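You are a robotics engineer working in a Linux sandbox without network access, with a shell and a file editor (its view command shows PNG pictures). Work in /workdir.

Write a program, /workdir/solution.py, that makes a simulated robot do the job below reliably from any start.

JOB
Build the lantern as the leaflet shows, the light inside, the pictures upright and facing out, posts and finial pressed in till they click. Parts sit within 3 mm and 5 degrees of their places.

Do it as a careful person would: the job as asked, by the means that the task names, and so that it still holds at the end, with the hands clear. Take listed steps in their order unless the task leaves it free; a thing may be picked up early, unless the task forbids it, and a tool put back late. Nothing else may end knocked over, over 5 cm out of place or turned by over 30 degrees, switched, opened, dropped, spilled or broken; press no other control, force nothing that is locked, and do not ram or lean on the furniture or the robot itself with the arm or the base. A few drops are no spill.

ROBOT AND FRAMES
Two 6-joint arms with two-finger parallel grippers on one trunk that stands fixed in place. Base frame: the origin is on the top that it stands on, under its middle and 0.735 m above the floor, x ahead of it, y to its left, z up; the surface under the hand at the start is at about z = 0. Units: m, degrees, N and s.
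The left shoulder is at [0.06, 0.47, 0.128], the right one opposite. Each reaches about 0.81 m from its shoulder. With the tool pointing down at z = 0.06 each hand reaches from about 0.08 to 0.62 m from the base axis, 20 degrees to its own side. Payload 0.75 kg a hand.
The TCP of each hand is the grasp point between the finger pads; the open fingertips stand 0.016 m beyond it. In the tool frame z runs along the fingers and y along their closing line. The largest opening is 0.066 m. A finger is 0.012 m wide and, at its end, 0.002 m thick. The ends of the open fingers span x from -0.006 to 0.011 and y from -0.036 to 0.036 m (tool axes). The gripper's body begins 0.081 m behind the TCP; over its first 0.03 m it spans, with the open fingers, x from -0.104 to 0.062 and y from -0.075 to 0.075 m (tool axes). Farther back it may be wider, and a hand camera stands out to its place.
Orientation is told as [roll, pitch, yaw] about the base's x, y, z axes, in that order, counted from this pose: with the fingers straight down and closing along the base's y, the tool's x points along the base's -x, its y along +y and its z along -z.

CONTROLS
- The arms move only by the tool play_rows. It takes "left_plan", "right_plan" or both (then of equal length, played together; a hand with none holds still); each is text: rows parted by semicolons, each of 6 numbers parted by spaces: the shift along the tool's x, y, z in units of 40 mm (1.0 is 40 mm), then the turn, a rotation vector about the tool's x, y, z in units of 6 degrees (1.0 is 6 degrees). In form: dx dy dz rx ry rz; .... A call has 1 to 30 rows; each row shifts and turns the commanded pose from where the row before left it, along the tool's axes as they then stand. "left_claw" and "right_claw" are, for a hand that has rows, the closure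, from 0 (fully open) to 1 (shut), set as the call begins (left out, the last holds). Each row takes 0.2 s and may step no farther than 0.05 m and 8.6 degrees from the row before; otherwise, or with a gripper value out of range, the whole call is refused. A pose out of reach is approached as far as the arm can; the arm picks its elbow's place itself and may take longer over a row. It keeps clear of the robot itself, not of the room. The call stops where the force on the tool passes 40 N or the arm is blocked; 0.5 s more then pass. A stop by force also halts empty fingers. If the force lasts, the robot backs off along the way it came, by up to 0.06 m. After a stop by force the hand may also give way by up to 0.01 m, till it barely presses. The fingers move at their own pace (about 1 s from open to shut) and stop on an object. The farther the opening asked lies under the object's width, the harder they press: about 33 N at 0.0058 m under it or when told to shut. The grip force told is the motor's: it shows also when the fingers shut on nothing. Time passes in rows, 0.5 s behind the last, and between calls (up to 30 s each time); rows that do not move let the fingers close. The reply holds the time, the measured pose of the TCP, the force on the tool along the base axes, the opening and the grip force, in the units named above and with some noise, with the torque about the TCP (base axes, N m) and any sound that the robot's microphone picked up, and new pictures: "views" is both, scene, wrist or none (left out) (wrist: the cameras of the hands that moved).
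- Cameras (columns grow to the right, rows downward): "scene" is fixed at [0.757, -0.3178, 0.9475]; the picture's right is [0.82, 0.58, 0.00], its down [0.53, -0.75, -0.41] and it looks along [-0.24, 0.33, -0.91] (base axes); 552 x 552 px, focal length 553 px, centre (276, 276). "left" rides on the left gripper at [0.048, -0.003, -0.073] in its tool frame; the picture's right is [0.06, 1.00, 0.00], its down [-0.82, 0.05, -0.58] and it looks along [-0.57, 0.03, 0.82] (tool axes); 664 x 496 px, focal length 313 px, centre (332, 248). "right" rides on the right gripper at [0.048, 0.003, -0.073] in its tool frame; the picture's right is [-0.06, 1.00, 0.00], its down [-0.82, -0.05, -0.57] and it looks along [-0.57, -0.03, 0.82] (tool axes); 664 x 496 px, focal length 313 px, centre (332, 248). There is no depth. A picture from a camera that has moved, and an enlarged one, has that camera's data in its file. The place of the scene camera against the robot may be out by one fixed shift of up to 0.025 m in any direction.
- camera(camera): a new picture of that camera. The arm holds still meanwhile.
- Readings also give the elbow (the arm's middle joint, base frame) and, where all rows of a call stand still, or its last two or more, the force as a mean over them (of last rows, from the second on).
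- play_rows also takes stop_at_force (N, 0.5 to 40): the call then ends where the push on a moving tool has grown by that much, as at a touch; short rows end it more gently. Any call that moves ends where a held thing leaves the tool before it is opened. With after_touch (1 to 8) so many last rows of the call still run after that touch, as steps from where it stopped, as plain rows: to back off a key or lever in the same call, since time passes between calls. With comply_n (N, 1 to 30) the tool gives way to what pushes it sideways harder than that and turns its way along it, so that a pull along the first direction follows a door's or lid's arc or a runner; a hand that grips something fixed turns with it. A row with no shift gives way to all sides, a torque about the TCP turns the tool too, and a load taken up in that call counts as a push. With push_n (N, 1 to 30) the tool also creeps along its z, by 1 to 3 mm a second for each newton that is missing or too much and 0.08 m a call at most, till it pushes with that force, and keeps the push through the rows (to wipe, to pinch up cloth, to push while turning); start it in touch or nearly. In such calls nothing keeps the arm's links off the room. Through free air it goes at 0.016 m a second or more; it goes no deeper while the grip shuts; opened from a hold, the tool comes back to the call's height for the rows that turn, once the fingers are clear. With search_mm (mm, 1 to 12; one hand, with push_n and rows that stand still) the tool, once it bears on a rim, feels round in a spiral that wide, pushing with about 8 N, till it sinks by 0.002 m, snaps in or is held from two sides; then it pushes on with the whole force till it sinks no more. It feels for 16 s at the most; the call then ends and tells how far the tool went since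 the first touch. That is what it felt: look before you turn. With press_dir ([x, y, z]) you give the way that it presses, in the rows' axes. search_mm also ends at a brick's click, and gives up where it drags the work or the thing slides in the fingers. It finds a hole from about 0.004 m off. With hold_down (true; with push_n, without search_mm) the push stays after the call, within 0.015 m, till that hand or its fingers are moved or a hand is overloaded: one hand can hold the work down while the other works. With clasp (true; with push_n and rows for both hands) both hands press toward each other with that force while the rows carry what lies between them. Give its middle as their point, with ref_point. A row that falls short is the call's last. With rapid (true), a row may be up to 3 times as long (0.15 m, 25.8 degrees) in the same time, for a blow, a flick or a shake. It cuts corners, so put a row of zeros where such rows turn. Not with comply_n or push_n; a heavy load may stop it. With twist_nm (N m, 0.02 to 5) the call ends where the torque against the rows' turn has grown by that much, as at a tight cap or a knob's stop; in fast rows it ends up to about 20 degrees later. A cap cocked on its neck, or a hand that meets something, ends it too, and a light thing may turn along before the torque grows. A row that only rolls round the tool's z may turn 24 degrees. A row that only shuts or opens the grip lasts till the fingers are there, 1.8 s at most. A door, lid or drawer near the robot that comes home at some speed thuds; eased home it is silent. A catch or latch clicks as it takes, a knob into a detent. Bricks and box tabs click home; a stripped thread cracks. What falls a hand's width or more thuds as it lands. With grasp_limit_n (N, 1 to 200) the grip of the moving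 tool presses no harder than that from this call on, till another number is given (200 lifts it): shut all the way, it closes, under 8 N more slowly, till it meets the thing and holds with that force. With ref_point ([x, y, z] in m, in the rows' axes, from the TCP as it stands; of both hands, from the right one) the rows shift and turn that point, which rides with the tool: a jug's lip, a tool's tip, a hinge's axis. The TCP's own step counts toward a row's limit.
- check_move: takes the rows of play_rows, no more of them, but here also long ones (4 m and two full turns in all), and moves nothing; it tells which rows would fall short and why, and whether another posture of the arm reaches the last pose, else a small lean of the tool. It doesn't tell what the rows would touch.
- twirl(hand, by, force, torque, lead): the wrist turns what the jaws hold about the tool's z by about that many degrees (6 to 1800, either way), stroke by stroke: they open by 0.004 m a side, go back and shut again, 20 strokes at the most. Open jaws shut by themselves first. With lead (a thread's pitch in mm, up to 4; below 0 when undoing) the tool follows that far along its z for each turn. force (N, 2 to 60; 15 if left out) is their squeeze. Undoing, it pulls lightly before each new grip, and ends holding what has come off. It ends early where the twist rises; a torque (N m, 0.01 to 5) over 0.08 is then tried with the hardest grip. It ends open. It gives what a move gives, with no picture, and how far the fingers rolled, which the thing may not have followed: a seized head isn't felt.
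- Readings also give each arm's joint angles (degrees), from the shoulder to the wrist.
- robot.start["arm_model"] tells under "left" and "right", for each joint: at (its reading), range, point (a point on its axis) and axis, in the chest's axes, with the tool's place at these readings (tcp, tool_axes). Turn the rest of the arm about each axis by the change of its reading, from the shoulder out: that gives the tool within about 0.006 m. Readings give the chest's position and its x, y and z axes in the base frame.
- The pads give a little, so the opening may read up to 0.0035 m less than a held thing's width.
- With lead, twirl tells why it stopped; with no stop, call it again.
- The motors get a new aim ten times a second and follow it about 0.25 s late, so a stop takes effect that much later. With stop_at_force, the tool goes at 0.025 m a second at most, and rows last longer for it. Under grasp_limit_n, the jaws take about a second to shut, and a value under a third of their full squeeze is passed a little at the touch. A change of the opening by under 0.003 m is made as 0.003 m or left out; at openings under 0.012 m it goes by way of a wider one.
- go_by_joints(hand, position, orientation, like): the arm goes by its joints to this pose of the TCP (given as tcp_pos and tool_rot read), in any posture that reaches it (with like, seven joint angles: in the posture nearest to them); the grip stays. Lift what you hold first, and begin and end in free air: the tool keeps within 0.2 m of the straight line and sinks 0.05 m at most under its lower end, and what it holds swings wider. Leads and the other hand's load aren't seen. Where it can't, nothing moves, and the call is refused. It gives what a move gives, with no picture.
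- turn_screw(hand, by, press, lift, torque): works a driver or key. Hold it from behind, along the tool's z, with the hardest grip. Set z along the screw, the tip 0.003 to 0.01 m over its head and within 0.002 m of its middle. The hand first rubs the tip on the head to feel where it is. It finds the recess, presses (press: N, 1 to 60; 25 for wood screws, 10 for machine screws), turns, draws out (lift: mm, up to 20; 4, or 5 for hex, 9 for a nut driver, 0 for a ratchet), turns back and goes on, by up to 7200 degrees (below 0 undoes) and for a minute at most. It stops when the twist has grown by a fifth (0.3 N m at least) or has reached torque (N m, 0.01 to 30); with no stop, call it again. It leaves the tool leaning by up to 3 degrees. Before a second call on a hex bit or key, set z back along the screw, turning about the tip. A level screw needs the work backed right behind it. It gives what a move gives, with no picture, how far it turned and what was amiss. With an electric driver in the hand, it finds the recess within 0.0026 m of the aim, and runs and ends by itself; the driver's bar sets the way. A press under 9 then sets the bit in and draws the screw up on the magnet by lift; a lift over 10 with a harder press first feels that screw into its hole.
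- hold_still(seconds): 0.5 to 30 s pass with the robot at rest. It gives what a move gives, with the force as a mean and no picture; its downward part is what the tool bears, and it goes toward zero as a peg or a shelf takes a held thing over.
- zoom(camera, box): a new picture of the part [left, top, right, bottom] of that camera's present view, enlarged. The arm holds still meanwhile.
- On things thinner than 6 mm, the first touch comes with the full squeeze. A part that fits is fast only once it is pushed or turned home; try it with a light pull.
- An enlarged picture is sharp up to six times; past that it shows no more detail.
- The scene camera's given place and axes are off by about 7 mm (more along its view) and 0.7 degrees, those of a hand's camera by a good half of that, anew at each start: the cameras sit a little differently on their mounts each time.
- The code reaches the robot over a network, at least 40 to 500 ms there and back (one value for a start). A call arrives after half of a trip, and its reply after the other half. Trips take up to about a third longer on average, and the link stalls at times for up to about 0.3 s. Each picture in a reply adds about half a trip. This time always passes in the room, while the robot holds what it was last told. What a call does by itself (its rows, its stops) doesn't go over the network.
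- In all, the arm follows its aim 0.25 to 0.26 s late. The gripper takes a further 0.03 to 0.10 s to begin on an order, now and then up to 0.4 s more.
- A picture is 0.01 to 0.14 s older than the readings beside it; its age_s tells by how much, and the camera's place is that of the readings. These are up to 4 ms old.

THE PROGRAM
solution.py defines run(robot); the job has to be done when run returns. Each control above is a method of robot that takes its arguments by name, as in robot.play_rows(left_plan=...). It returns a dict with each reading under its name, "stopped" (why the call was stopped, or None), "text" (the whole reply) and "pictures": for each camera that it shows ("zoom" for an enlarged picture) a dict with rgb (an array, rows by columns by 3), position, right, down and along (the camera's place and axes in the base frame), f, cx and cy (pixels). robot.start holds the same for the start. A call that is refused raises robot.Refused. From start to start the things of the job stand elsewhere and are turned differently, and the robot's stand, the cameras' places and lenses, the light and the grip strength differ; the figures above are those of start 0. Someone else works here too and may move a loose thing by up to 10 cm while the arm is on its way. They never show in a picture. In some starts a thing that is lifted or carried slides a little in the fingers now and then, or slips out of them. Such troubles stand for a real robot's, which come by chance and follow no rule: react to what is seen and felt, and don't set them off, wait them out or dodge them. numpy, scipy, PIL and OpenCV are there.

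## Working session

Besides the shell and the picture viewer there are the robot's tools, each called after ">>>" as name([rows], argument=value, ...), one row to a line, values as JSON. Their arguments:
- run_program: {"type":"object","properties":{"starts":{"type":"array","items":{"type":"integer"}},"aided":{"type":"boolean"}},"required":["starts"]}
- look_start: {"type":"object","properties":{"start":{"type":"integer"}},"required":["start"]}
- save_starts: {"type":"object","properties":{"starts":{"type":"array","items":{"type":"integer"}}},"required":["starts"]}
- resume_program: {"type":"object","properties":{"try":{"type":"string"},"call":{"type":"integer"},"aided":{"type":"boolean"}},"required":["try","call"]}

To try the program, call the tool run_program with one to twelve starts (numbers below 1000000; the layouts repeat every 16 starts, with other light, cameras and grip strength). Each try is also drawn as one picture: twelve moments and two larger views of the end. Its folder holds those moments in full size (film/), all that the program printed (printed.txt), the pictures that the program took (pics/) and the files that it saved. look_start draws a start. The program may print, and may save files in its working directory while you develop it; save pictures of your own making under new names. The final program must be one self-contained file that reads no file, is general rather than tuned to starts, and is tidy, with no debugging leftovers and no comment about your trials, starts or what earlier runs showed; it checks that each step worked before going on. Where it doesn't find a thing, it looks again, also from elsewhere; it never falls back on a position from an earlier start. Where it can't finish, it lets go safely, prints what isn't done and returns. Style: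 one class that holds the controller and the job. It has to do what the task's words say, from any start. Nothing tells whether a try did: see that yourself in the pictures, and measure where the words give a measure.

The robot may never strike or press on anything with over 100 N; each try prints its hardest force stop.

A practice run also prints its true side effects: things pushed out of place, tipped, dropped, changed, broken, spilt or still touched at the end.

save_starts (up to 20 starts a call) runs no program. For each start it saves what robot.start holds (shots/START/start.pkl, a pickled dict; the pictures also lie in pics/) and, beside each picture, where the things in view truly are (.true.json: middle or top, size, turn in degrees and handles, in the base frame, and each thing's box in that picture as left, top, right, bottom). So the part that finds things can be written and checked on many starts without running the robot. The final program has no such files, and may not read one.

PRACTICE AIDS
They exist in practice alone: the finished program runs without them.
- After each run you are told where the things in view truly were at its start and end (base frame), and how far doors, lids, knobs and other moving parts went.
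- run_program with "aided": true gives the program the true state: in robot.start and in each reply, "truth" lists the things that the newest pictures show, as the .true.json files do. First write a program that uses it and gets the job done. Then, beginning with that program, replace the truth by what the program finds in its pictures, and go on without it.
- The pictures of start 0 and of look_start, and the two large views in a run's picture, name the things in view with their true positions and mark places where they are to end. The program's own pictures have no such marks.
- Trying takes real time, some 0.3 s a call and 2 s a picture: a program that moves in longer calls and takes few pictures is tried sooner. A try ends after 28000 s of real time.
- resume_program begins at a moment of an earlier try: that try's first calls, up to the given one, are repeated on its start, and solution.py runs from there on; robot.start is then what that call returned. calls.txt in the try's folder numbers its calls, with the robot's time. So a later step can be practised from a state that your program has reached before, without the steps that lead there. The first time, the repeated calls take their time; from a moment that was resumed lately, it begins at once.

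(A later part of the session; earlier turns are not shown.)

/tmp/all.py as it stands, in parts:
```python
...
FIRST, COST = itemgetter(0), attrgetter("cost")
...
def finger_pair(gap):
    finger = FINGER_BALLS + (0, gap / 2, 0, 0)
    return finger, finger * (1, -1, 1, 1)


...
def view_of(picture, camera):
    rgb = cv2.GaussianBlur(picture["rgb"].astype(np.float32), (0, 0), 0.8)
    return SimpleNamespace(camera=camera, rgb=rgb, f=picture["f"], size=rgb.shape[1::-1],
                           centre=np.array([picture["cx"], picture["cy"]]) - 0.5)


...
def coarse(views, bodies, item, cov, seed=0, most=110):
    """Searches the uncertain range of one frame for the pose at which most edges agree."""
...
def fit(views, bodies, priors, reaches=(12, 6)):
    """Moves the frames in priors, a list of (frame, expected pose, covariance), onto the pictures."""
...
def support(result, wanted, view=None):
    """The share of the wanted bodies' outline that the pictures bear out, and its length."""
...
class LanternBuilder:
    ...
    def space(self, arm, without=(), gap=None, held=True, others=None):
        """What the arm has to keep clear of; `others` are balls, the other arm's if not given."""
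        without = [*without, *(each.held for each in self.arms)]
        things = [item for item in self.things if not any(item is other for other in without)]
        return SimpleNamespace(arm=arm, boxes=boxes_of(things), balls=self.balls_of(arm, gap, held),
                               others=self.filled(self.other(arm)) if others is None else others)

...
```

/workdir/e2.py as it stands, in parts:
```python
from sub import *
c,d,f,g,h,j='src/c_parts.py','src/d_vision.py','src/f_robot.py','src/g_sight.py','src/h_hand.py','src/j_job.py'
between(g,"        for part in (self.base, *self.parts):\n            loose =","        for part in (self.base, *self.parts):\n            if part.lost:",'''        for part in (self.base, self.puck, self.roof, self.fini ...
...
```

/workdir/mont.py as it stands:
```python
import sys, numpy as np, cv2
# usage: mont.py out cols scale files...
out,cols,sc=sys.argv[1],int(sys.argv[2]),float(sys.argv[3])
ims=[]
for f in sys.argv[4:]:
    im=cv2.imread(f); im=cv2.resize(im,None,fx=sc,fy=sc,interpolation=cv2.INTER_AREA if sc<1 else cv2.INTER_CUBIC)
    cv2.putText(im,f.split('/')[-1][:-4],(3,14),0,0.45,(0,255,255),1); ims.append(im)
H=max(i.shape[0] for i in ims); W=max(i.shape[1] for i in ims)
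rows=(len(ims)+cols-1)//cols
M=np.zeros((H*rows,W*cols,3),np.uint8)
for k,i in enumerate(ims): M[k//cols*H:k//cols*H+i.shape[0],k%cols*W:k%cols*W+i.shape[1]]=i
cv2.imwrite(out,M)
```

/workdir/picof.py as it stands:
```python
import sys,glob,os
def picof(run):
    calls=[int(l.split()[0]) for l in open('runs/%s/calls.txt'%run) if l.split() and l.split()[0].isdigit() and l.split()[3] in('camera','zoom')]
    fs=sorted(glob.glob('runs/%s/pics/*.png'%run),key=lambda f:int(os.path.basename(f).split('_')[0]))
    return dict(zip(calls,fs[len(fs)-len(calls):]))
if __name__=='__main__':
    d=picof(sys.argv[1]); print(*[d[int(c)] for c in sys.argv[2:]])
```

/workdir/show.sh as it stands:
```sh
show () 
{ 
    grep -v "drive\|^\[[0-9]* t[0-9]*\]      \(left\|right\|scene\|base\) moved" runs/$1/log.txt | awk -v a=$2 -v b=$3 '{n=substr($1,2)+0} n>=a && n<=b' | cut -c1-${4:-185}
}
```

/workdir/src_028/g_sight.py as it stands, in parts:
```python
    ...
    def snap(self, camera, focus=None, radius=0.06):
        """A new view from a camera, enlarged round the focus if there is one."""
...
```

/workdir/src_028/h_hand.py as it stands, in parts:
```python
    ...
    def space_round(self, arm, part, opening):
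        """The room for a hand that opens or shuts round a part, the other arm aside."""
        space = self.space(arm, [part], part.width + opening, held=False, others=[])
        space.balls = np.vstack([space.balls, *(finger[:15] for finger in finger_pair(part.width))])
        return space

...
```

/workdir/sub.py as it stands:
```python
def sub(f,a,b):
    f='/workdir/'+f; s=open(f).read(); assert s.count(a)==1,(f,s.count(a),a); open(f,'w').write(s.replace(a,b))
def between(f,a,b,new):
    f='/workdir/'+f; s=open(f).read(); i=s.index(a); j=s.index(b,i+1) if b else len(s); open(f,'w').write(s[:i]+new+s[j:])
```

```bash
cd /workdir && python3 - <<'E'
from sub import *
between('src/g_sight.py','        camera, prior = arm.camera, (arm.camera, arm.camera.at, arm.camera.cov)\n','    def blobs','''        camera, nominal, tries = arm.camera, arm.camera.at, []
        views = [view_of(self.robot.start["pictures"][arm.name], camera), self.snap(camera)]
        for seed in range(8):
            camera.at = nominal
            coarse(views, arm.fingers, camera, camera.cov * (1 + seed % 2), seed)
            result = fit(views, arm.fingers, [(camera, nominal, camera.cov)], (12, 6, 4))
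            tries.append((support(result, arm.fingers)[0], camera.at))
        camera.at = max(tries, key=FIRST)[1]

''')
E
cat sub.py; grep -n -A14 "def calibrate_camera" src/g_sight.py; grep -H "Setback" runs/028_start*/log.txt | grep -v start45
```

```text
def sub(f,a,b):
    f='/workdir/'+f; s=open(f).read(); assert s.count(a)==1,(f,s.count(a),a); open(f,'w').write(s.replace(a,b))
def between(f,a,b,new):
    f='/workdir/'+f; s=open(f).read(); i=s.index(a); j=s.index(b,i+1) if b else len(s); open(f,'w').write(s[:i]+new+s[j:])
136:    def calibrate_camera(self, arm):
137-        """Finds how the hand's camera sits on its mount from the outline of the fingers."""
138-        camera, nominal, tries = arm.camera, arm.camera.at, []
139-        views = [view_of(self.robot.start["pictures"][arm.name], camera), self.snap(camera)]
140-        for seed in range(8):
141-            camera.at = nominal
142-            coarse(views, arm.fingers, camera, camera.cov * (1 + seed % 2), seed)
143-            result = fit(views, arm.fingers, [(camera, nominal, camera.cov)], (12, 6, 4))
144-            tries.append((support(result, arm.fingers)[0], camera.at))
145-        camera.at = max(tries, key=FIRST)[1]
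146-
147-    def blobs(self, view, part):
148-        """Where patches of the part's colour lie that the model does not explain, the best in size first."""
149-        green, gold, wood = hues(view.rgb)
150-        light = view.rgb.mean(axis=2)
runs/028_start41/log.txt:[631 t818] PRINT Setback: no grip brings the finial to its place.
runs/028_start41/log.txt:[667 t911] PRINT Setback: the finial is not where it was.
runs/028_start42/log.txt:[43 t66] PRINT Setback: the puck is not to be found.
runs/028_start43/log.txt:[56 t99] PRINT Setback: the fingers missed the puck.
```

```bash
cd /workdir && . ./show.sh; show 028_start42 0 62 170 | head -60; echo; show 028_start43 40 80 170 | head -50
```

```text
[10 t12] FACE [-0.4 128.1 0.2 | z 0.04 0.00 1.00 y 0.00 1.00 -0.00]
[11 t12] FACE [84.6 128.2 0.1 | z 0.04 0.00 1.00 y 0.00 1.00 -0.00]
[12 t12] FACE [-0.5 230.2 0.2 | z 0.04 0.00 1.00 y 0.00 1.00 -0.00]
[13 t12] FACE [84.4 230.3 0.2 | z 0.04 0.00 1.00 y 0.00 1.00 -0.00]
[15 t12] > spot roof [ns,ns]
[16 t12] recognise #1 roof 1 [ 0.49 -0.38  0.03] 0.94 [489.5 -383.2 10.6 | z -0.00 -0.01 1.00 y 0.12 0.99 0.01]
[16 t12] > spot puck [ns,ns]
[17 t12] recognise #2 puck 1 [ 0.66 -0.08  0.03] 0.60 [619.2 -83.1 23.2 | z 0.99 0.02 -0.16 y -0.02 1.00 0.00]
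[17 t12] > spot finial [ns,ns]
[18 t12] recognise #3 finial 1 [ 0.66 -0.08  0.03] 0.95 [662.8 -70.2 9.1 | z -0.87 -0.50 -0.03 y 0.50 -0.87 -0.00]
[18 t12] > travel left [455.2 75.4 211.0 | z -0.00 -0.64 -0.77 y 1.00 -0.00 0.00]
[20 t26] measure #4 left:0.86/236 lantern 0.91/85
[20 t26] > travel right [455.2 -264.6 211.0 | z -0.00 0.64 -0.77 y -1.00 0.00 0.00]
[22 t30] measure #5 right:0.91/220 lantern 0.96/68
[23 t30] glance base 1.00/160
[24 t30] glance puck 0.64/43
[25 t30] glance roof 0.96/142
[26 t30] glance finial 0.95/23
[26 t30] > study puck
[26 t30] > watch right [630.3 -57.8  18.7]
[26 t30] > travel right [607.1 -301.4 130.8 | z 0.29 0.87 -0.40 y 0.00 -0.42 -0.91]
[30 t43] measure #6 right:0.92/332 lantern 0.84/16
[32 t43] recognise #7 puck 2 [ 0.63 -0.06  0.02] 0.43 [599.2 -66.4 3.9 | z 0.99 0.03 -0.15 y -0.03 1.00 0.00]
[32 t43] > study roof
[32 t43] > watch right [ 472.9 -358.3   20.6]
[32 t43] > travel right [392.6 -335.4 107.3 | z 0.60 -0.16 -0.79 y 0.26 0.97 0.00]
[36 t57] measure #8 right:0.81/251 lantern 0.00/0
[38 t57] recognise #9 roof 2 [ 0.47 -0.36  0.02] 0.96 [473.0 -358.3 10.6 | z -0.00 -0.01 1.00 y 0.12 0.99 0.01]
[38 t57] > study finial
[38 t57] > watch right [637.6 -50.3   8.8]
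[38 t57] > travel right [512.7 -73.5 149.6 | z 0.64 0.29 -0.71 y 0.74 0.00 0.67]
[41 t66] measure #10 right:0.90/249 lantern 0.90/52
[43 t66] recognise #11 finial 2 [ 0.64 -0.05  0.01] 0.98 [646.2 -45.8 9.8 | z -0.86 -0.51 -0.00 y 0.51 -0.86 -0.01]
[43 t66] CHECKPOINT puck 43
[43 t66] =========== INSTALL puck [-0.0 -0.0 -10.0 | z 0.00 0.00 1.00 y 0.00 1.00 0.00]
[43 t66] PRINT Setback: the puck is not to be found.
[43 t66] > recover
[43 t66] > travel left [360.1 470.0 258.1 | z 0.00 0.00 -1.00 y 0.00 1.00 0.00]
[44 t76] > travel right [360.1 -470.0 258.1 | z 0.00 0.00 -1.00 y 0.00 1.00 0.00]
[46 t82] glance base 0.99/159
[47 t82] glance roof 0.94/172
[48 t82] glance finial 0.99/24
[48 t82] > spot puck <generator object LanternBuilder.search_views at 0x7f7f405a3e00>
[50 t82] > travel left [360.1 470.0 258.1 | z 0.00 0.00 -1.00 y 0.00 1.00 0.00]
[51 t86] > travel right [360.1 -470.0 258.1 | z 0.00 0.00 -1.00 y 0.00 1.00 0.00]
[54 t88] > watch left [563.6 192.2  11. ]
[54 t88] > travel left [526.4 257.3 93.3 | z 0.31 -0.54 -0.79 y 0.87 0.50 0.00]
[57 t94] measure #12 left:0.91/163 lantern 0.00/0
[58 t94] > watch right [ 573.7 -327.7   11. ]
[58 t94] > travel right [459.1 -440.4 111.5 | z 0.53 0.53 -0.67 y -0.71 0.71 0.00]
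[61 t102] measure #13 right:0.89/263 lantern 0.92/13
[62 t102] > watch left [363.6 188.3  11. ]
[62 t102] > travel left [386.7 273.3 79.1 | z -0.19 -0.72 -0.67 y 0.97 -0.26 0.00]

[40 t58] measure #11 left:0.86/230 lantern 1.00/9
[42 t58] recognise #12 finial 2 [0.39 0.26 0.02] 0.97 [383.5 257.1 19.7 | z 0.91 0.42 0.01 y -0.42 0.91 0.02]
[42 t58] CHECKPOINT puck 42
[42 t58] =========== INSTALL puck [-0.0 -0.0 -10.0 | z 0.00 0.00 1.00 y 0.00 1.00 0.00]
[42 t58]   plan puck left 11.4 relay
[42 t58] > take left puck [1.9 -2.6 31.1 | z -0.42 0.19 -0.89 y -0.00 -0.98 -0.21]
[42 t58] > reach_for left puck [1.9 -2.6 31.1 | z -0.42 0.19 -0.89 y -0.00 -0.98 -0.21]
[42 t58] > travel left [587.4 107.3 78.2 | z 0.41 -0.15 -0.90 y -0.01 0.99 -0.17] left_claw=0.09091
[46 t83] measure #13 left:1.00/47 scene:0.97/131 lantern 0.93/28
[46 t83]      puck moved (-0.1 -0.1 0.1 | -0.7 -0.4 -0.0) sd (0.3 0.6 1.5 | 1.0 1.0 0.0) sup 0.97/36 [605.4 99.8 11.3 | z 0.00 -0.03 1.00 y 0.01 -1.00 -0.03]
[46 t83] > glide left [597.8 103.7 55.0 | z 0.42 -0.16 -0.89 y -0.01 0.98 -0.18]
[49 t86] measure #14 left:1.00/19 scene:0.97/124 lantern 0.94/33
[49 t86]      puck moved (-0.1 -0.1 0.0 | -0.2 -0.2 -0.0) sd (0.3 0.4 0.7 | 0.8 0.7 0.0) sup 0.93/30 [605.3 99.7 11.3 | z 0.00 -0.02 1.00 y 0.01 -1.00 -0.02]
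[49 t86] > glide left [603.4 101.5 42.4 | z 0.42 -0.17 -0.89 y -0.01 0.98 -0.19]
[50 t89] > glide left [603.4 101.5 42.4 | z 0.42 -0.17 -0.89 y -0.01 0.98 -0.19]
[51 t91] > glide left [603.4 101.5 42.4 | z 0.42 -0.17 -0.89 y -0.01 0.98 -0.19]
[54 t96]   claw left 0.0 -> 55.4 32.8
[55 t97]   claw left 60.0 -> 60.5 0.1
[55 t97] > glide left [586.5 107.4 78.8 | z 0.42 -0.17 -0.89 y -0.00 0.98 -0.19]
[56 t99] PRINT Setback: the fingers missed the puck.
[56 t99] > recover
[56 t99] > travel left [360.0 470.1 258.2 | z 0.00 0.00 -1.00 y 0.00 1.00 0.00]
[58 t108] > travel right [360.0 -469.9 258.2 | z 0.00 0.00 -1.00 y 0.00 1.00 0.00]
[60 t113] glance base 1.00/134
[61 t113] glance roof 0.86/142
[62 t113] glance finial 0.96/28
[62 t113] > spot puck <generator object LanternBuilder.search_views at 0x7f6e543a3e00>
[65 t113] recognise #15 puck 1 [0.6  0.1  0.03] 0.89 [608.5 95.1 17.4 | z -0.13 0.16 0.98 y -0.86 -0.51 -0.03]
[65 t113] > study puck
[65 t113] > watch left [604.9  99.6  44.9]
[65 t113] > travel left [569.2 250.4 146.7 | z 0.19 -0.72 -0.67 y 0.97 0.26 0.00]
[68 t123] measure #16 left:0.85/198 lantern 0.97/32
[70 t123] recognise #17 puck 2 [0.6  0.1  0.04] 0.84 [605.4 99.8 11.1 | z 0.01 -0.04 1.00 y -0.87 -0.50 -0.01]
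[70 t123] CHECKPOINT puck 70
[70 t123] =========== INSTALL puck [-0.0 -0.0 -10.0 | z 0.00 0.00 1.00 y 0.00 1.00 0.00]
[70 t123]   plan puck left 12.1 relay
[70 t123] > take left puck [5.5 5.4 28.9 | z -0.34 -0.20 -0.92 y -0.85 0.49 0.21]
[70 t123] > reach_for left puck [5.5 5.4 28.9 | z -0.34 -0.20 -0.92 y -0.85 0.49 0.21]
[70 t123] > travel left [584.9 107.3 77.2 | z 0.33 -0.16 -0.93 y 0.00 -0.99 0.17] left_claw=0.09091
[73 t141] measure #18 left:0.98/229 scene:0.99/148 lantern 0.94/73
[73 t141]      puck moved (-0.2 0.2 -0.8 | -1.4 0.1 0.0) sd (0.3 0.3 0.6 | 0.7 0.9 0.0) sup 0.98/99 [605.2 100.0 10.2 | z 0.01 -0.01 1.00 y -0.86 -0.50 0.00]
[73 t141] > glide left [593.4 104.0 52.2 | z 0.33 -0.18 -0.93 y 0.00 -0.98 0.20]
[76 t144] measure #19 left:0.99/192 scene:0.98/130 lantern 0.98/43
[76 t144]      puck moved (0.1 -0.1 -0.5 | -0.2 0.1 0.0) sd (0.2 0.3 0.4 | 0.6 0.6 0.0) sup 0.98/114 [605.2 99.9 9.8 | z 0.01 -0.01 1.00 y -0.86 -0.50 0.01]
[76 t144] > glide left [598.2 101.7 38.7 | z 0.33 -0.19 -0.92 y 0.00 -0.98 0.20]
[77 t148] > glide left [598.2 101.7 38.7 | z 0.33 -0.19 -0.92 y 0.00 -0.98 0.20]
[78 t149] > glide left [598.2 101.7 38.7 | z 0.33 -0.19 -0.92 y 0.00 -0.98 0.20]
```

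```bash
cd /workdir && . ./show.sh; show 028_start41 615 700 170 | head -90
```

```text
[617 t805] measure #122 left:0.78/205 right:0.88/309 scene:0.91/318 lantern 0.90/185
[617 t805]      roof moved (0.0 -0.0 0.0 | -0.0 0.0 0.0) sd (0.1 0.1 0.1 | 0.1 0.1 0.1) sup 0.90/354 [462.0 -74.3 119.2 | z -0.00 -0.00 1.00 y -1.00 -0.00 -0.00]
[617 t805]    MISS (-0.2 -0.4 -0.9 | -0.1 -0.1 -0.1)
[617 t805] > land right [456.6 -76.5 165.7 | z 0.32 0.15 -0.94 y 0.43 -0.90 -0.00] [[456.6 -76.5 163.7 | z 0.32 0.15 -0.94 y 0.43 -0.90 -0.00],[456.6 -76.5 161.7 | z 0.32
[618 t810] > press right [2]
[623 t812] measure #123 left:0.95/185 right:0.89/275 scene:0.90/287 lantern 0.91/184
[623 t812]      roof moved (0.1 -0.0 0.0 | 0.0 0.1 -0.1) sd (0.1 0.1 0.1 | 0.1 0.1 0.1) sup 0.98/287 [462.2 -73.5 109.0 | z -0.00 -0.00 1.00 y -1.00 -0.00 -0.00]
[623 t812]    IN (0.4 -0.7 -0.1 | -0.0 -0.1 0.0)
[623 t812] > let_go right base
[625 t816]   claw right 36.0 -> 35.9 0.0
[625 t816] > glide right [445.0 -81.4 192.2 | z 0.32 0.15 -0.94 y 0.43 -0.90 -0.00]
[629 t818] measure #124 left:0.95/202 right:0.94/289 scene:0.92/314 lantern 0.96/477
[629 t818]      roof moved (0.6 0.4 -0.2 | 0.1 0.0 0.0) sd (0.1 0.1 0.1 | 0.1 0.1 0.1) sup 0.98/297 [462.2 -73.4 109.0 | z -0.00 -0.00 1.00 y -1.00 -0.00 -0.00]
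[629 t818]    SEATED (0.4 -0.6 -0.2 | 0.0 -0.1 0.0)
[630 t818] glance base 0.93/200
[631 t818] glance finial 0.99/38
[631 t818] CHECKPOINT finial 631
[631 t818] =========== INSTALL finial [0.0 0.0 118.0 | z 0.00 0.00 1.00 y 0.00 1.00 0.00]
[631 t818]   plan finial None
[631 t818] PRINT Setback: no grip brings the finial to its place.
[631 t818] > recover
[631 t818] > travel left [360.0 470.0 257.8 | z 0.00 0.00 -1.00 y 0.00 1.00 0.00]
[632 t832] > travel right [360.0 -470.0 257.8 | z 0.00 0.00 -1.00 y 0.00 1.00 0.00]
[635 t844] glance base 0.93/210
[636 t844] glance finial 1.00/38
[636 t844] CHECKPOINT finial 636
[636 t844] =========== INSTALL finial [0.0 0.0 118.0 | z 0.00 0.00 1.00 y 0.00 1.00 0.00]
[636 t844]   plan finial left 19.0 relay
[636 t844] > take left finial [-11.0 -4.0 0.6 | z 0.72 0.42 0.56 y -0.11 0.86 -0.50]
[636 t844] > reach_for left finial [-11.0 -4.0 0.6 | z 0.72 0.42 0.56 y -0.11 0.86 -0.50]
[636 t844] > travel left [635.4 160.3 49.3 | z 0.35 -0.59 -0.73 y 0.90 0.42 0.10] left_claw=0.4848
[639 t859] measure #125 left:0.97/107 scene:0.95/212 lantern 0.00/0
[639 t859]      finial moved (0.1 -0.1 -1.0 | -0.1 0.0 0.1) sd (0.2 0.3 0.3 | 1.1 0.1 0.8) sup 1.00/67 [653.4 136.8 8.3 | z -0.09 -1.00 0.00 y 1.00 -0.09 -0.02]
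[639 t859] > glide left [644.7 144.8 29.5 | z 0.35 -0.59 -0.72 y 0.90 0.42 0.10]
[642 t861] measure #126 left:1.00/78 scene:0.95/197 lantern 0.00/0
[642 t861]      finial moved (-0.0 0.1 -0.4 | -0.1 0.0 0.0) sd (0.2 0.3 0.3 | 0.8 0.1 0.6) sup 0.99/68 [653.4 136.9 7.9 | z -0.09 -1.00 0.00 y 1.00 -0.09 -0.02]
[642 t861] > glide left [649.5 136.7 19.0 | z 0.35 -0.59 -0.72 y 0.90 0.42 0.10]
[643 t863] > glide left [649.5 136.7 19.0 | z 0.35 -0.59 -0.72 y 0.90 0.42 0.10]
[646 t867]   claw left 0.0 -> 18.5 33.1
[646 t867] > glide left [650.5 136.3 54.0 | z 0.36 -0.59 -0.72 y 0.90 0.42 0.10] step=0.008
[649 t869] measure #127 left:0.94/90 scene:0.86/185 lantern 0.00/0
[649 t869]      finial moved (-0.7 0.1 1.0 | -1.2 0.8 -0.6) sd (0.2 0.2 0.3 | 0.6 1.0 0.7) sup 0.90/59 [654.7 136.9 39.7 | z -0.07 -1.00 -0.01 y 1.00 -0.07 -0.02]
[649 t869]   plan finial left 7.3 relay
[649 t869] > lay_down left [358.1 -138.3 22.3 | z 0.50 -0.87 -0.03 y 0.68 0.42 -0.61]
[649 t869] > travel left [361.2 -137.2 68.9 | z 0.18 -0.52 -0.83 y 0.41 0.81 -0.42]
[653 t885] measure #128 left:0.86/179 scene:0.97/157 lantern 0.96/98
[653 t885]      finial moved (-0.5 -0.1 0.7 | -0.9 0.6 -0.5) sd (0.2 0.2 0.3 | 0.7 1.2 0.7) sup 0.88/55 [356.8 -137.6 53.4 | z 0.51 -0.86 -0.06 y 0.66 0.43 -0.61]
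[653 t885] > glide left [360.6 -136.4 44.3 | z 0.19 -0.54 -0.82 y 0.42 0.80 -0.43] 0.012 free=True
[656 t888] measure #129 left:0.84/168 scene:0.98/170 lantern 0.98/79
[656 t888]      finial moved (0.0 -0.1 -0.1 | -0.8 0.5 -0.5) sd (0.2 0.1 0.3 | 0.7 1.2 0.6) sup 0.93/53 [357.7 -139.8 34.3 | z 0.51 -0.86 -0.05 y 0.67 0.43 -0.61]
[656 t888] > glide left [360.6 -136.3 34.1 | z 0.19 -0.55 -0.81 y 0.43 0.79 -0.44] 0.004 free=False
[657 t890] > let_go left board
[659 t892]   claw left 30.0 -> 29.6 0.0
[659 t892] > glide left [353.1 -115.9 67.7 | z 0.19 -0.56 -0.81 y 0.43 0.79 -0.44]
[661 t894] glance base 0.93/208
[662 t894] glance finial 0.92/31
[662 t894]   plan finial right 1.4 
[662 t894] > take right finial [-8.2 -6.3 15.9 | z 0.51 0.39 -0.77 y 0.61 -0.79 0.00]
[662 t894] > reach_for right finial [-8.2 -6.3 15.9 | z 0.51 0.39 -0.77 y 0.61 -0.79 0.00]
[662 t894] > travel left [360.0 470.0 257.8 | z 0.00 0.00 -1.00 y 0.00 1.00 0.00]
[664 t905] > travel right [382.2 -181.1 57.7 | z -0.39 0.68 -0.62 y -0.87 -0.50 -0.00] right_claw=0.4848
[667 t911]    WIDE right 1 0.67
[667 t911] measure #130 right:0.63/124 scene:0.85/220 lantern 0.84/179
[667 t911]      finial moved (0.0 0.0 -0.0 | 0.0 0.0 0.0) sd (1.4 1.5 1.5 | 1.7 1.0 2.0) sup 0.00/50 [358.5 -139.8 23.1 | z 0.50 -0.87 -0.03 y 0.68 0.41 -0.61]
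[667 t911] PRINT Setback: the finial is not where it was.
[667 t911] > recover
[667 t911] > travel left [360.0 470.0 257.8 | z 0.00 0.00 -1.00 y 0.00 1.00 0.00]
[668 t914] > travel right [360.0 -470.0 257.8 | z 0.00 0.00 -1.00 y 0.00 1.00 0.00]
[670 t920] glance base 0.93/216
[670 t920] > spot finial <generator object LanternBuilder.search_views at 0x7f4efbfa7e00>
[673 t920] recognise #131 finial 1 [ 0.38 -0.23  0.03] 0.97 [383.8 -229.8 25.5 | z -0.96 -0.26 -0.08 y 0.26 -0.96 0.06]
[673 t920] > study finial
[673 t920] > watch right [ 374.1 -232.4   24.7]
[673 t920] > travel right [351.7 -321.7 94.9 | z 0.19 0.72 -0.67 y -0.97 0.26 0.00]
[676 t929] measure #132 right:0.81/256 lantern 0.94/89
[678 t929] recognise #133 finial 2 [ 0.37 -0.23  0.03] 0.99 [381.5 -229.8 20.0 | z -0.96 -0.27 -0.00 y 0.27 -0.96 0.05]
[678 t929] CHECKPOINT finial 678
[678 t929] =========== INSTALL finial [0.0 0.0 118.0 | z 0.00 0.00 1.00 y 0.00 1.00 0.00]
[678 t929]   plan finial right 3.0 
[678 t929] > take right finial [-12.5 0.0 9.8 | z 0.94 -0.00 -0.34 y -0.00 -1.00 0.00]
[678 t929] > reach_for right finial [-12.5 0.0 9.8 | z 0.94 -0.00 -0.34 y -0.00 -1.00 0.00]
[678 t929] > travel right [358.0 -233.7 69.9 | z 0.35 0.05 -0.94 y -0.27 0.96 -0.05] right_claw=0.4848
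[682 t945] measure #134 right:0.88/172 scene:0.99/190 lantern 1.00/36
[682 t945]      finial moved (0.4 0.1 0.9 | -0.1 0.3 -0.0) sd (0.2 0.2 0.4 | 0.4 1.3 0.7) sup 0.93/65 [381.9 -229.7 20.9 | z -0.96 -0.27 0.00 y 0.27 -0.96 0.05]
[682 t945] > glide right [367.4 -232.4 46.5 | z 0.34 0.04 -0.94 y -0.27 0.96 -0.05]
[685 t947] measure #135 right:0.85/157 scene:0.99/163 lantern 1.00/33
[685 t947]      finial moved (-0.0 -0.0 -0.0 | -0.0 0.1 -0.1) sd (0.2 0.2 0.3 | 0.2 0.9 0.6) sup 0.95/62 [381.9 -229.7 20.9 | z -0.96 -0.27 0.00 y 0.27 -0.96 0.05]
[685 t947] > glide right [372.3 -231.7 33.4 | z 0.34 0.04 -0.94 y -0.27 0.96 -0.05]
[688 t952]   claw right 0.0 -> 16.6 32.6
[688 t952] > glide right [373.2 -230.9 67.9 | z 0.34 0.04 -0.94 y -0.26 0.96 -0.05] step=0.008
```

```bash
cd /workdir && ls runs/028_start43/ov/01[234]*; python3 mont.py v/m.png 2 1 runs/028_start43/ov/013_* runs/028_start43/ov/014_*; grep -n "^\[4[0-9] \|^\[5[0-6] " runs/028_start43/log.txt | cut -c1-220
```

```text
runs/028_start43/ov/012_0_left_finial.jpg
runs/028_start43/ov/012_1_scene_finial.jpg
runs/028_start43/ov/013_0_left_m.jpg
runs/028_start43/ov/013_1_scene_m.jpg
runs/028_start43/ov/014_0_left_m.jpg
runs/028_start43/ov/014_1_scene_m.jpg
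50:[40 t58] measure #11 left:0.86/230 lantern 1.00/9
51:[40 t58]      left moved (-0.3 -0.5 0.3 | -0.1 0.1 0.1) sd (0.4 0.3 0.2 | 0.1 0.1 0.1)
52:[40 t58]      right moved (-0.0 0.0 -0.0 | -0.0 0.0 0.0) sd (0.5 0.6 0.6 | 0.1 0.1 0.1)
53:[40 t58]      base moved (-0.0 -0.0 0.0 | -0.0 0.0 -0.0) sd (0.4 0.5 0.0 | 0.0 0.0 0.5) sup 1.00/9 [470.6 -21.3 29.0 | z 0.00 -0.00 1.00 y -0.00 1.00 0.00]
54:[42 t58] recognise #12 finial 2 [0.39 0.26 0.02] 0.97 [383.5 257.1 19.7 | z 0.91 0.42 0.01 y -0.42 0.91 0.02]
55:[42 t58] CHECKPOINT puck 42
56:[42 t58] =========== INSTALL puck [-0.0 -0.0 -10.0 | z 0.00 0.00 1.00 y 0.00 1.00 0.00]
57:[42 t58]   plan puck left 11.4 relay
58:[42 t58] > take left puck [1.9 -2.6 31.1 | z -0.42 0.19 -0.89 y -0.00 -0.98 -0.21]
59:[42 t58] > reach_for left puck [1.9 -2.6 31.1 | z -0.42 0.19 -0.89 y -0.00 -0.98 -0.21]
60:[42 t58] > travel left [587.4 107.3 78.2 | z 0.41 -0.15 -0.90 y -0.01 0.99 -0.17] left_claw=0.09091
61:[44 t83]   drive left 41 rows; miss deg [-0.11 -0.04 -0.15  0.36  0.02 -0.29] mm [ 0.4 -0.5  1.6] q [-37.  46.  50.  11.  59. -42.] F [-14.   13.5  -1.5]
62:[46 t83] measure #13 left:1.00/47 scene:0.97/131 lantern 0.93/28
63:[46 t83]      left moved (0.5 0.9 0.4 | 0.0 0.1 0.6) sd (0.4 0.4 0.8 | 0.4 0.4 0.3)
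64:[46 t83]      scene moved (0.5 0.2 -0.6 | -0.0 0.0 0.1) sd (4.2 3.4 1.2 | 0.2 0.2 0.1)
65:[46 t83]      base moved (-0.7 -0.1 0.0 | -0.0 -0.0 0.2) sd (0.2 0.5 0.0 | 0.0 0.0 0.3) sup 0.93/28 [469.9 -21.3 29.0 | z 0.00 -0.00 1.00 y -0.00 1.00 0.00]
66:[46 t83]      puck moved (-0.1 -0.1 0.1 | -0.7 -0.4 -0.0) sd (0.3 0.6 1.5 | 1.0 1.0 0.0) sup 0.97/36 [605.4 99.8 11.3 | z 0.00 -0.03 1.00 y 0.01 -1.00 -0.03]
67:[46 t83] > glide left [597.8 103.7 55.0 | z 0.42 -0.16 -0.89 y -0.01 0.98 -0.18]
68:[47 t86]   drive left 6 rows; miss deg [-0.05 -0.03 -0.21  0.07  0.21 -0.11] mm [-0.  -0.4  1.5] q [-37.  50.  48.  10.  56. -42.] F [-15.1  11.4  -0.2]
69:[49 t86] measure #14 left:1.00/19 scene:0.97/124 lantern 0.94/33
70:[49 t86]      left moved (-0.2 -0.3 0.5 | -0.1 -0.1 -0.1) sd (0.3 0.4 0.6 | 0.3 0.4 0.3)
71:[49 t86]      scene moved (1.2 0.0 -0.7 | -0.0 0.1 -0.0) sd (3.9 3.3 1.1 | 0.2 0.2 0.1)
72:[49 t86]      base moved (-0.1 -0.1 0.0 | 0.0 -0.0 0.0) sd (0.2 0.4 0.0 | 0.0 0.0 0.2) sup 0.94/33 [469.8 -21.4 29.0 | z 0.00 -0.00 1.00 y -0.00 1.00 0.00]
73:[49 t86]      puck moved (-0.1 -0.1 0.0 | -0.2 -0.2 -0.0) sd (0.3 0.4 0.7 | 0.8 0.7 0.0) sup 0.93/30 [605.3 99.7 11.3 | z 0.00 -0.02 1.00 y 0.01 -1.00 -0.02]
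74:[49 t86] > glide left [603.4 101.5 42.4 | z 0.42 -0.17 -0.89 y -0.01 0.98 -0.19]
75:[50 t89]   drive left 5 rows; miss deg [-0.1  -0.4   0.49  0.15 -0.5  -0.18] mm [-0.3 -1.   2.2] q [-37.  52.  47.  10.  55. -42.] F [-14.8  10.3   1.6]
76:[50 t89] > glide left [603.4 101.5 42.4 | z 0.42 -0.17 -0.89 y -0.01 0.98 -0.19]
77:[51 t91]   drive left 5 rows; miss deg [ 0.07  0.01 -0.17 -0.56 -0.02  0.49] mm [-0.  -1.1  0.8] q [-37.  52.  47.   9.  55. -41.] F [-18.   11.    2.3]
78:[51 t91] > glide left [603.4 101.5 42.4 | z 0.42 -0.17 -0.89 y -0.01 0.98 -0.19]
79:[52 t93]   drive left 5 rows; miss deg [ 0.06  0.08 -0.31 -0.5   0.21  0.36] mm [-0.1 -0.8  0.6] q [-37.  52.  46.   9.  56. -41.] F [-5.1  2.4  5. ]
80:[54 t96]   claw left 0.0 -> 55.4 32.8
81:[55 t97]   claw left 60.0 -> 60.5 0.1
82:[55 t97] > glide left [586.5 107.4 78.8 | z 0.42 -0.17 -0.89 y -0.00 0.98 -0.19]
83:[56 t99]   drive left 7 rows; miss deg [ 0.11  0.3   0.28 -0.   -0.27 -0.11] mm [ 0.3  1.2 -4.8] q [-37.  45.  53.   9.  56. -42.] F [ 15.9 -10.3  -2.2]
84:[56 t99] PRINT Setback: the fingers missed the puck.
85:[56 t99] > recover
86:[56 t99] > travel left [360.0 470.1 258.2 | z 0.00 0.00 -1.00 y 0.00 1.00 0.00]
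```

View /workdir/v/m.png

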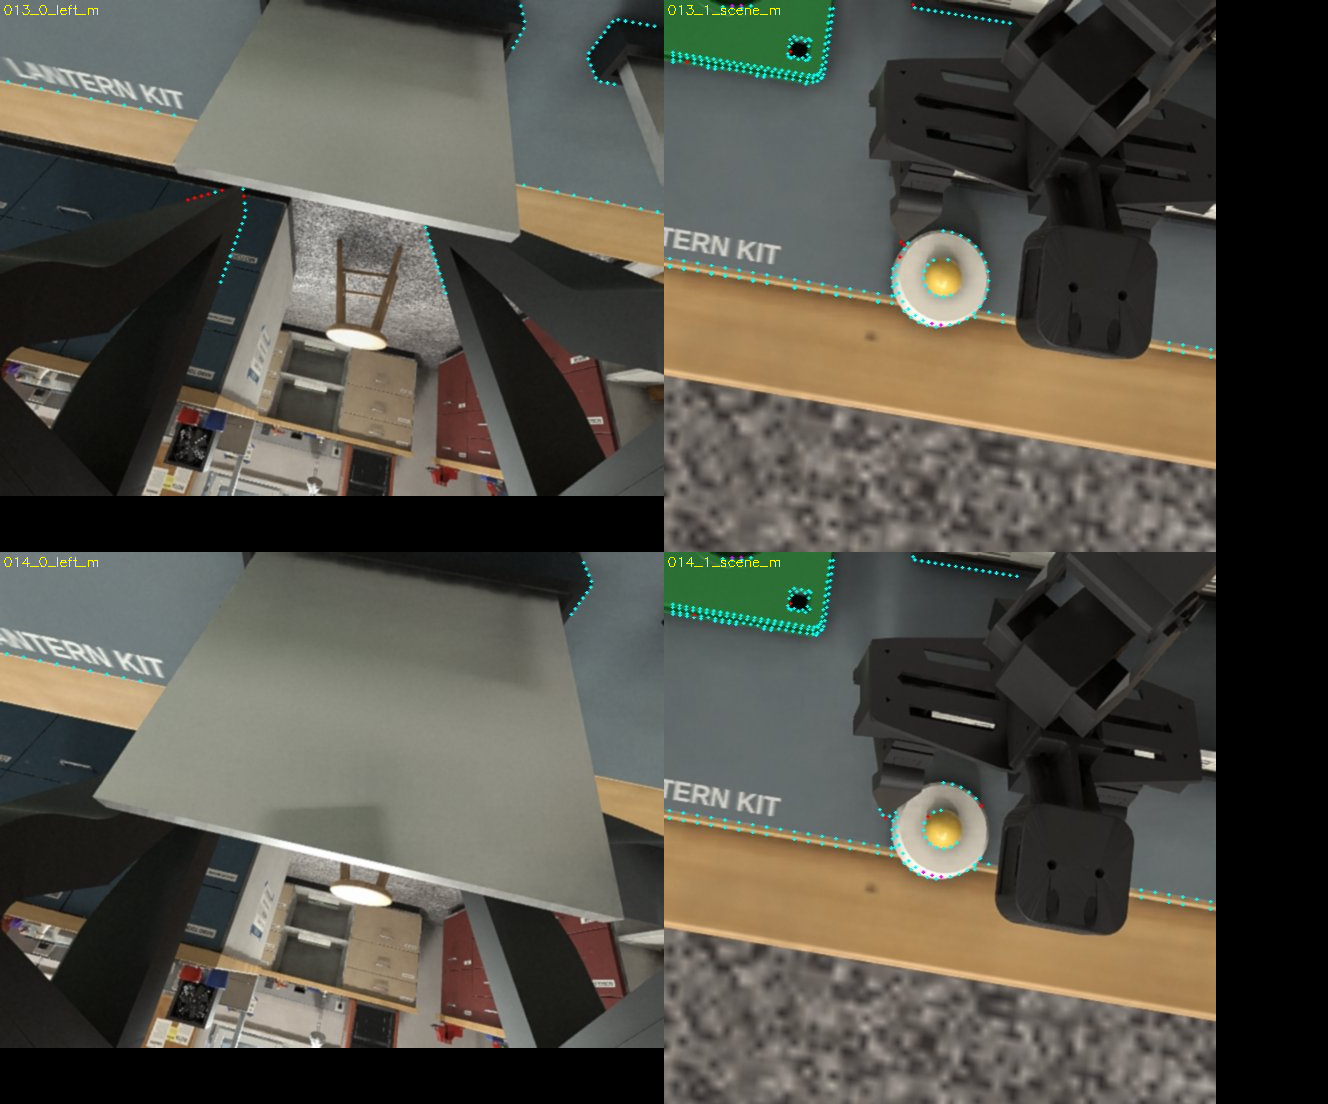

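```bash
cd /workdir && python3 - <<'E'
from sub import *
sub('src/h_hand.py','space.balls = np.vstack([space.balls, *(finger[:15] for finger in finger_pair(part.width))])','space.balls = np.vstack([space.balls, *finger_pair(part.width)])')
E
. ./show.sh; show 028_start42 62 100 170 | head -40; python3 picof.py 028_start42 14 15 17; python3 mont.py v/m.png 2 1 $(python3 picof.py 028_start42 14 15 17 | awk '{print $NF}')
```

```text
[62 t102] > watch left [363.6 188.3  11. ]
[62 t102] > travel left [386.7 273.3 79.1 | z -0.19 -0.72 -0.67 y 0.97 -0.26 0.00]
[65 t108] measure #14 left:0.92/178 lantern 0.45/5
[67 t108] recognise #15 puck 1 [0.6  0.03 0.03] 0.00 [565.6 125.1 23.9 | z 0.13 -0.33 0.94 y 0.87 -0.41 -0.26]
[68 t108] recognise #16 puck 1 [ 0.34 -0.1   0.03] 0.92 [353.6 -10.3 11.6 | z 0.00 -0.02 1.00 y 0.00 1.00 0.02]
[68 t108] > study puck
[68 t108] > watch right [353.6 -10.8  39.6]
[68 t108] > travel right [332.0 -181.0 120.4 | z -0.06 0.91 -0.40 y 0.11 0.41 0.91]
[71 t117] measure #17 right:0.93/294 lantern 0.94/62
[73 t117] recognise #18 puck 2 [ 0.35 -0.01  0.04] 0.96 [353.2 -11.5 11.6 | z 0.01 0.03 1.00 y -0.00 1.00 -0.03]
[73 t117] CHECKPOINT puck 73
[73 t117] =========== INSTALL puck [-0.0 -0.0 -10.0 | z 0.00 0.00 1.00 y 0.00 1.00 0.00]
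[73 t117]   plan puck right 1.0 
[73 t117] > take right puck [-4.8 -2.8 30.2 | z 0.15 0.09 -0.98 y 0.50 -0.87 0.00]
[73 t117] > reach_for right puck [-4.8 -2.8 30.2 | z 0.15 0.09 -0.98 y 0.50 -0.87 0.00]
[73 t117] > travel right [343.4 -15.4 81.5 | z 0.14 0.05 -0.99 y 0.50 -0.87 0.02] right_claw=0.09091
[77 t134] measure #19 right:0.96/192 scene:0.99/222 lantern 0.99/127
[77 t134]      puck moved (0.3 0.4 -1.4 | 1.0 -0.0 -0.0) sd (0.4 0.4 0.4 | 1.1 1.2 0.1) sup 0.93/101 [353.5 -11.1 10.2 | z 0.01 0.02 1.00 y -0.00 1.00 -0.02]
[77 t134] > glide right [347.2 -14.2 54.3 | z 0.14 0.07 -0.99 y 0.50 -0.87 0.01]
[80 t137] measure #20 right:0.98/196 scene:0.99/207 lantern 0.99/111
[80 t137]      puck moved (-0.0 0.1 -0.3 | 0.3 -0.2 -0.0) sd (0.2 0.3 0.3 | 0.7 0.7 0.0) sup 0.97/119 [353.5 -11.1 9.9 | z 0.01 0.01 1.00 y 0.00 1.00 -0.01]
[80 t137] > glide right [349.0 -13.5 40.2 | z 0.14 0.08 -0.99 y 0.50 -0.87 0.00]
[81 t140] > glide right [349.0 -13.5 40.2 | z 0.14 0.08 -0.99 y 0.50 -0.87 0.00]
[82 t141] > glide right [349.0 -13.5 40.2 | z 0.14 0.08 -0.99 y 0.50 -0.87 0.00]
[85 t146]   claw right 0.0 -> 42.0 33.3
[85 t146] > glide right [349.0 -12.7 74.6 | z 0.14 0.07 -0.99 y 0.51 -0.86 0.01] step=0.008
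[88 t148] measure #21 right:0.96/200 scene:0.99/199 lantern 1.00/114
[88 t148]      puck moved (1.2 -0.0 0.2 | 0.2 0.7 0.0) sd (0.2 0.2 0.2 | 0.6 0.5 0.1) sup 0.94/125 [353.1 -9.7 39.7 | z 0.01 0.01 1.00 y -0.00 1.00 -0.01]
[88 t148]   plan puck right 1.3 
[88 t148] > carry right [-0.0 -0.0 -10.0 | z -0.00 0.00 1.00 y -0.50 0.87 0.00]
[88 t148] > watch left [468.6 -69.7  29. ] [[465.6 -74.9 82.7 | z 0.09 0.14 -0.99 y 0.88 -0.47 0.01],[465.6 -74.9 58.7 | z 0.09 0.14 -0.99 y 0.88 -0.47 0.01],[462.2 -80.5
[88 t148] > travel left [410.9 146.7 160.4 | z 0.19 -0.72 -0.67 y 0.97 0.26 0.00]
[91 t157] measure #22 left:0.91/201 lantern 0.97/30
[91 t157] > travel right [465.6 -74.9 82.7 | z 0.09 0.14 -0.99 y 0.88 -0.47 0.01]
[96 t169] measure #23 left:0.92/366 right:0.89/290 scene:0.99/280 lantern 0.96/363
[96 t169]      puck moved (0.5 -0.1 -1.4 | 0.6 1.2 0.1) sd (0.1 0.1 0.2 | 0.3 0.3 0.1) sup 0.88/184 [468.9 -66.5 56.7 | z -0.01 -0.03 1.00 y -0.51 0.86 0.03]
[96 t169]    carry (1.9 2.6 37.7 | 1.5 -1.3 -0.2)
[96 t169] > enter right [[0.0 0.0 4.0 | z -0.00 0.00 1.00 y -0.50 0.87 0.00],[0.0 0.0 2.0 | z -0.00 0.00 1.00 y -0.50 0.87 0.00],[0.0 0.0 0.0 | z -0.00 0.00 1.00 y -0.50 
[96 t169] > land right [465.7 -74.4 61.3 | z 0.09 0.12 -0.99 y 0.88 -0.47 0.02]
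[100 t174] measure #24 left:0.94/334 right:0.92/264 scene:0.99/287 lantern 0.98/372
runs/028_start42/pics/016_zoom.png runs/028_start42/pics/017_zoom.png runs/028_start42/pics/019_zoom.png
```

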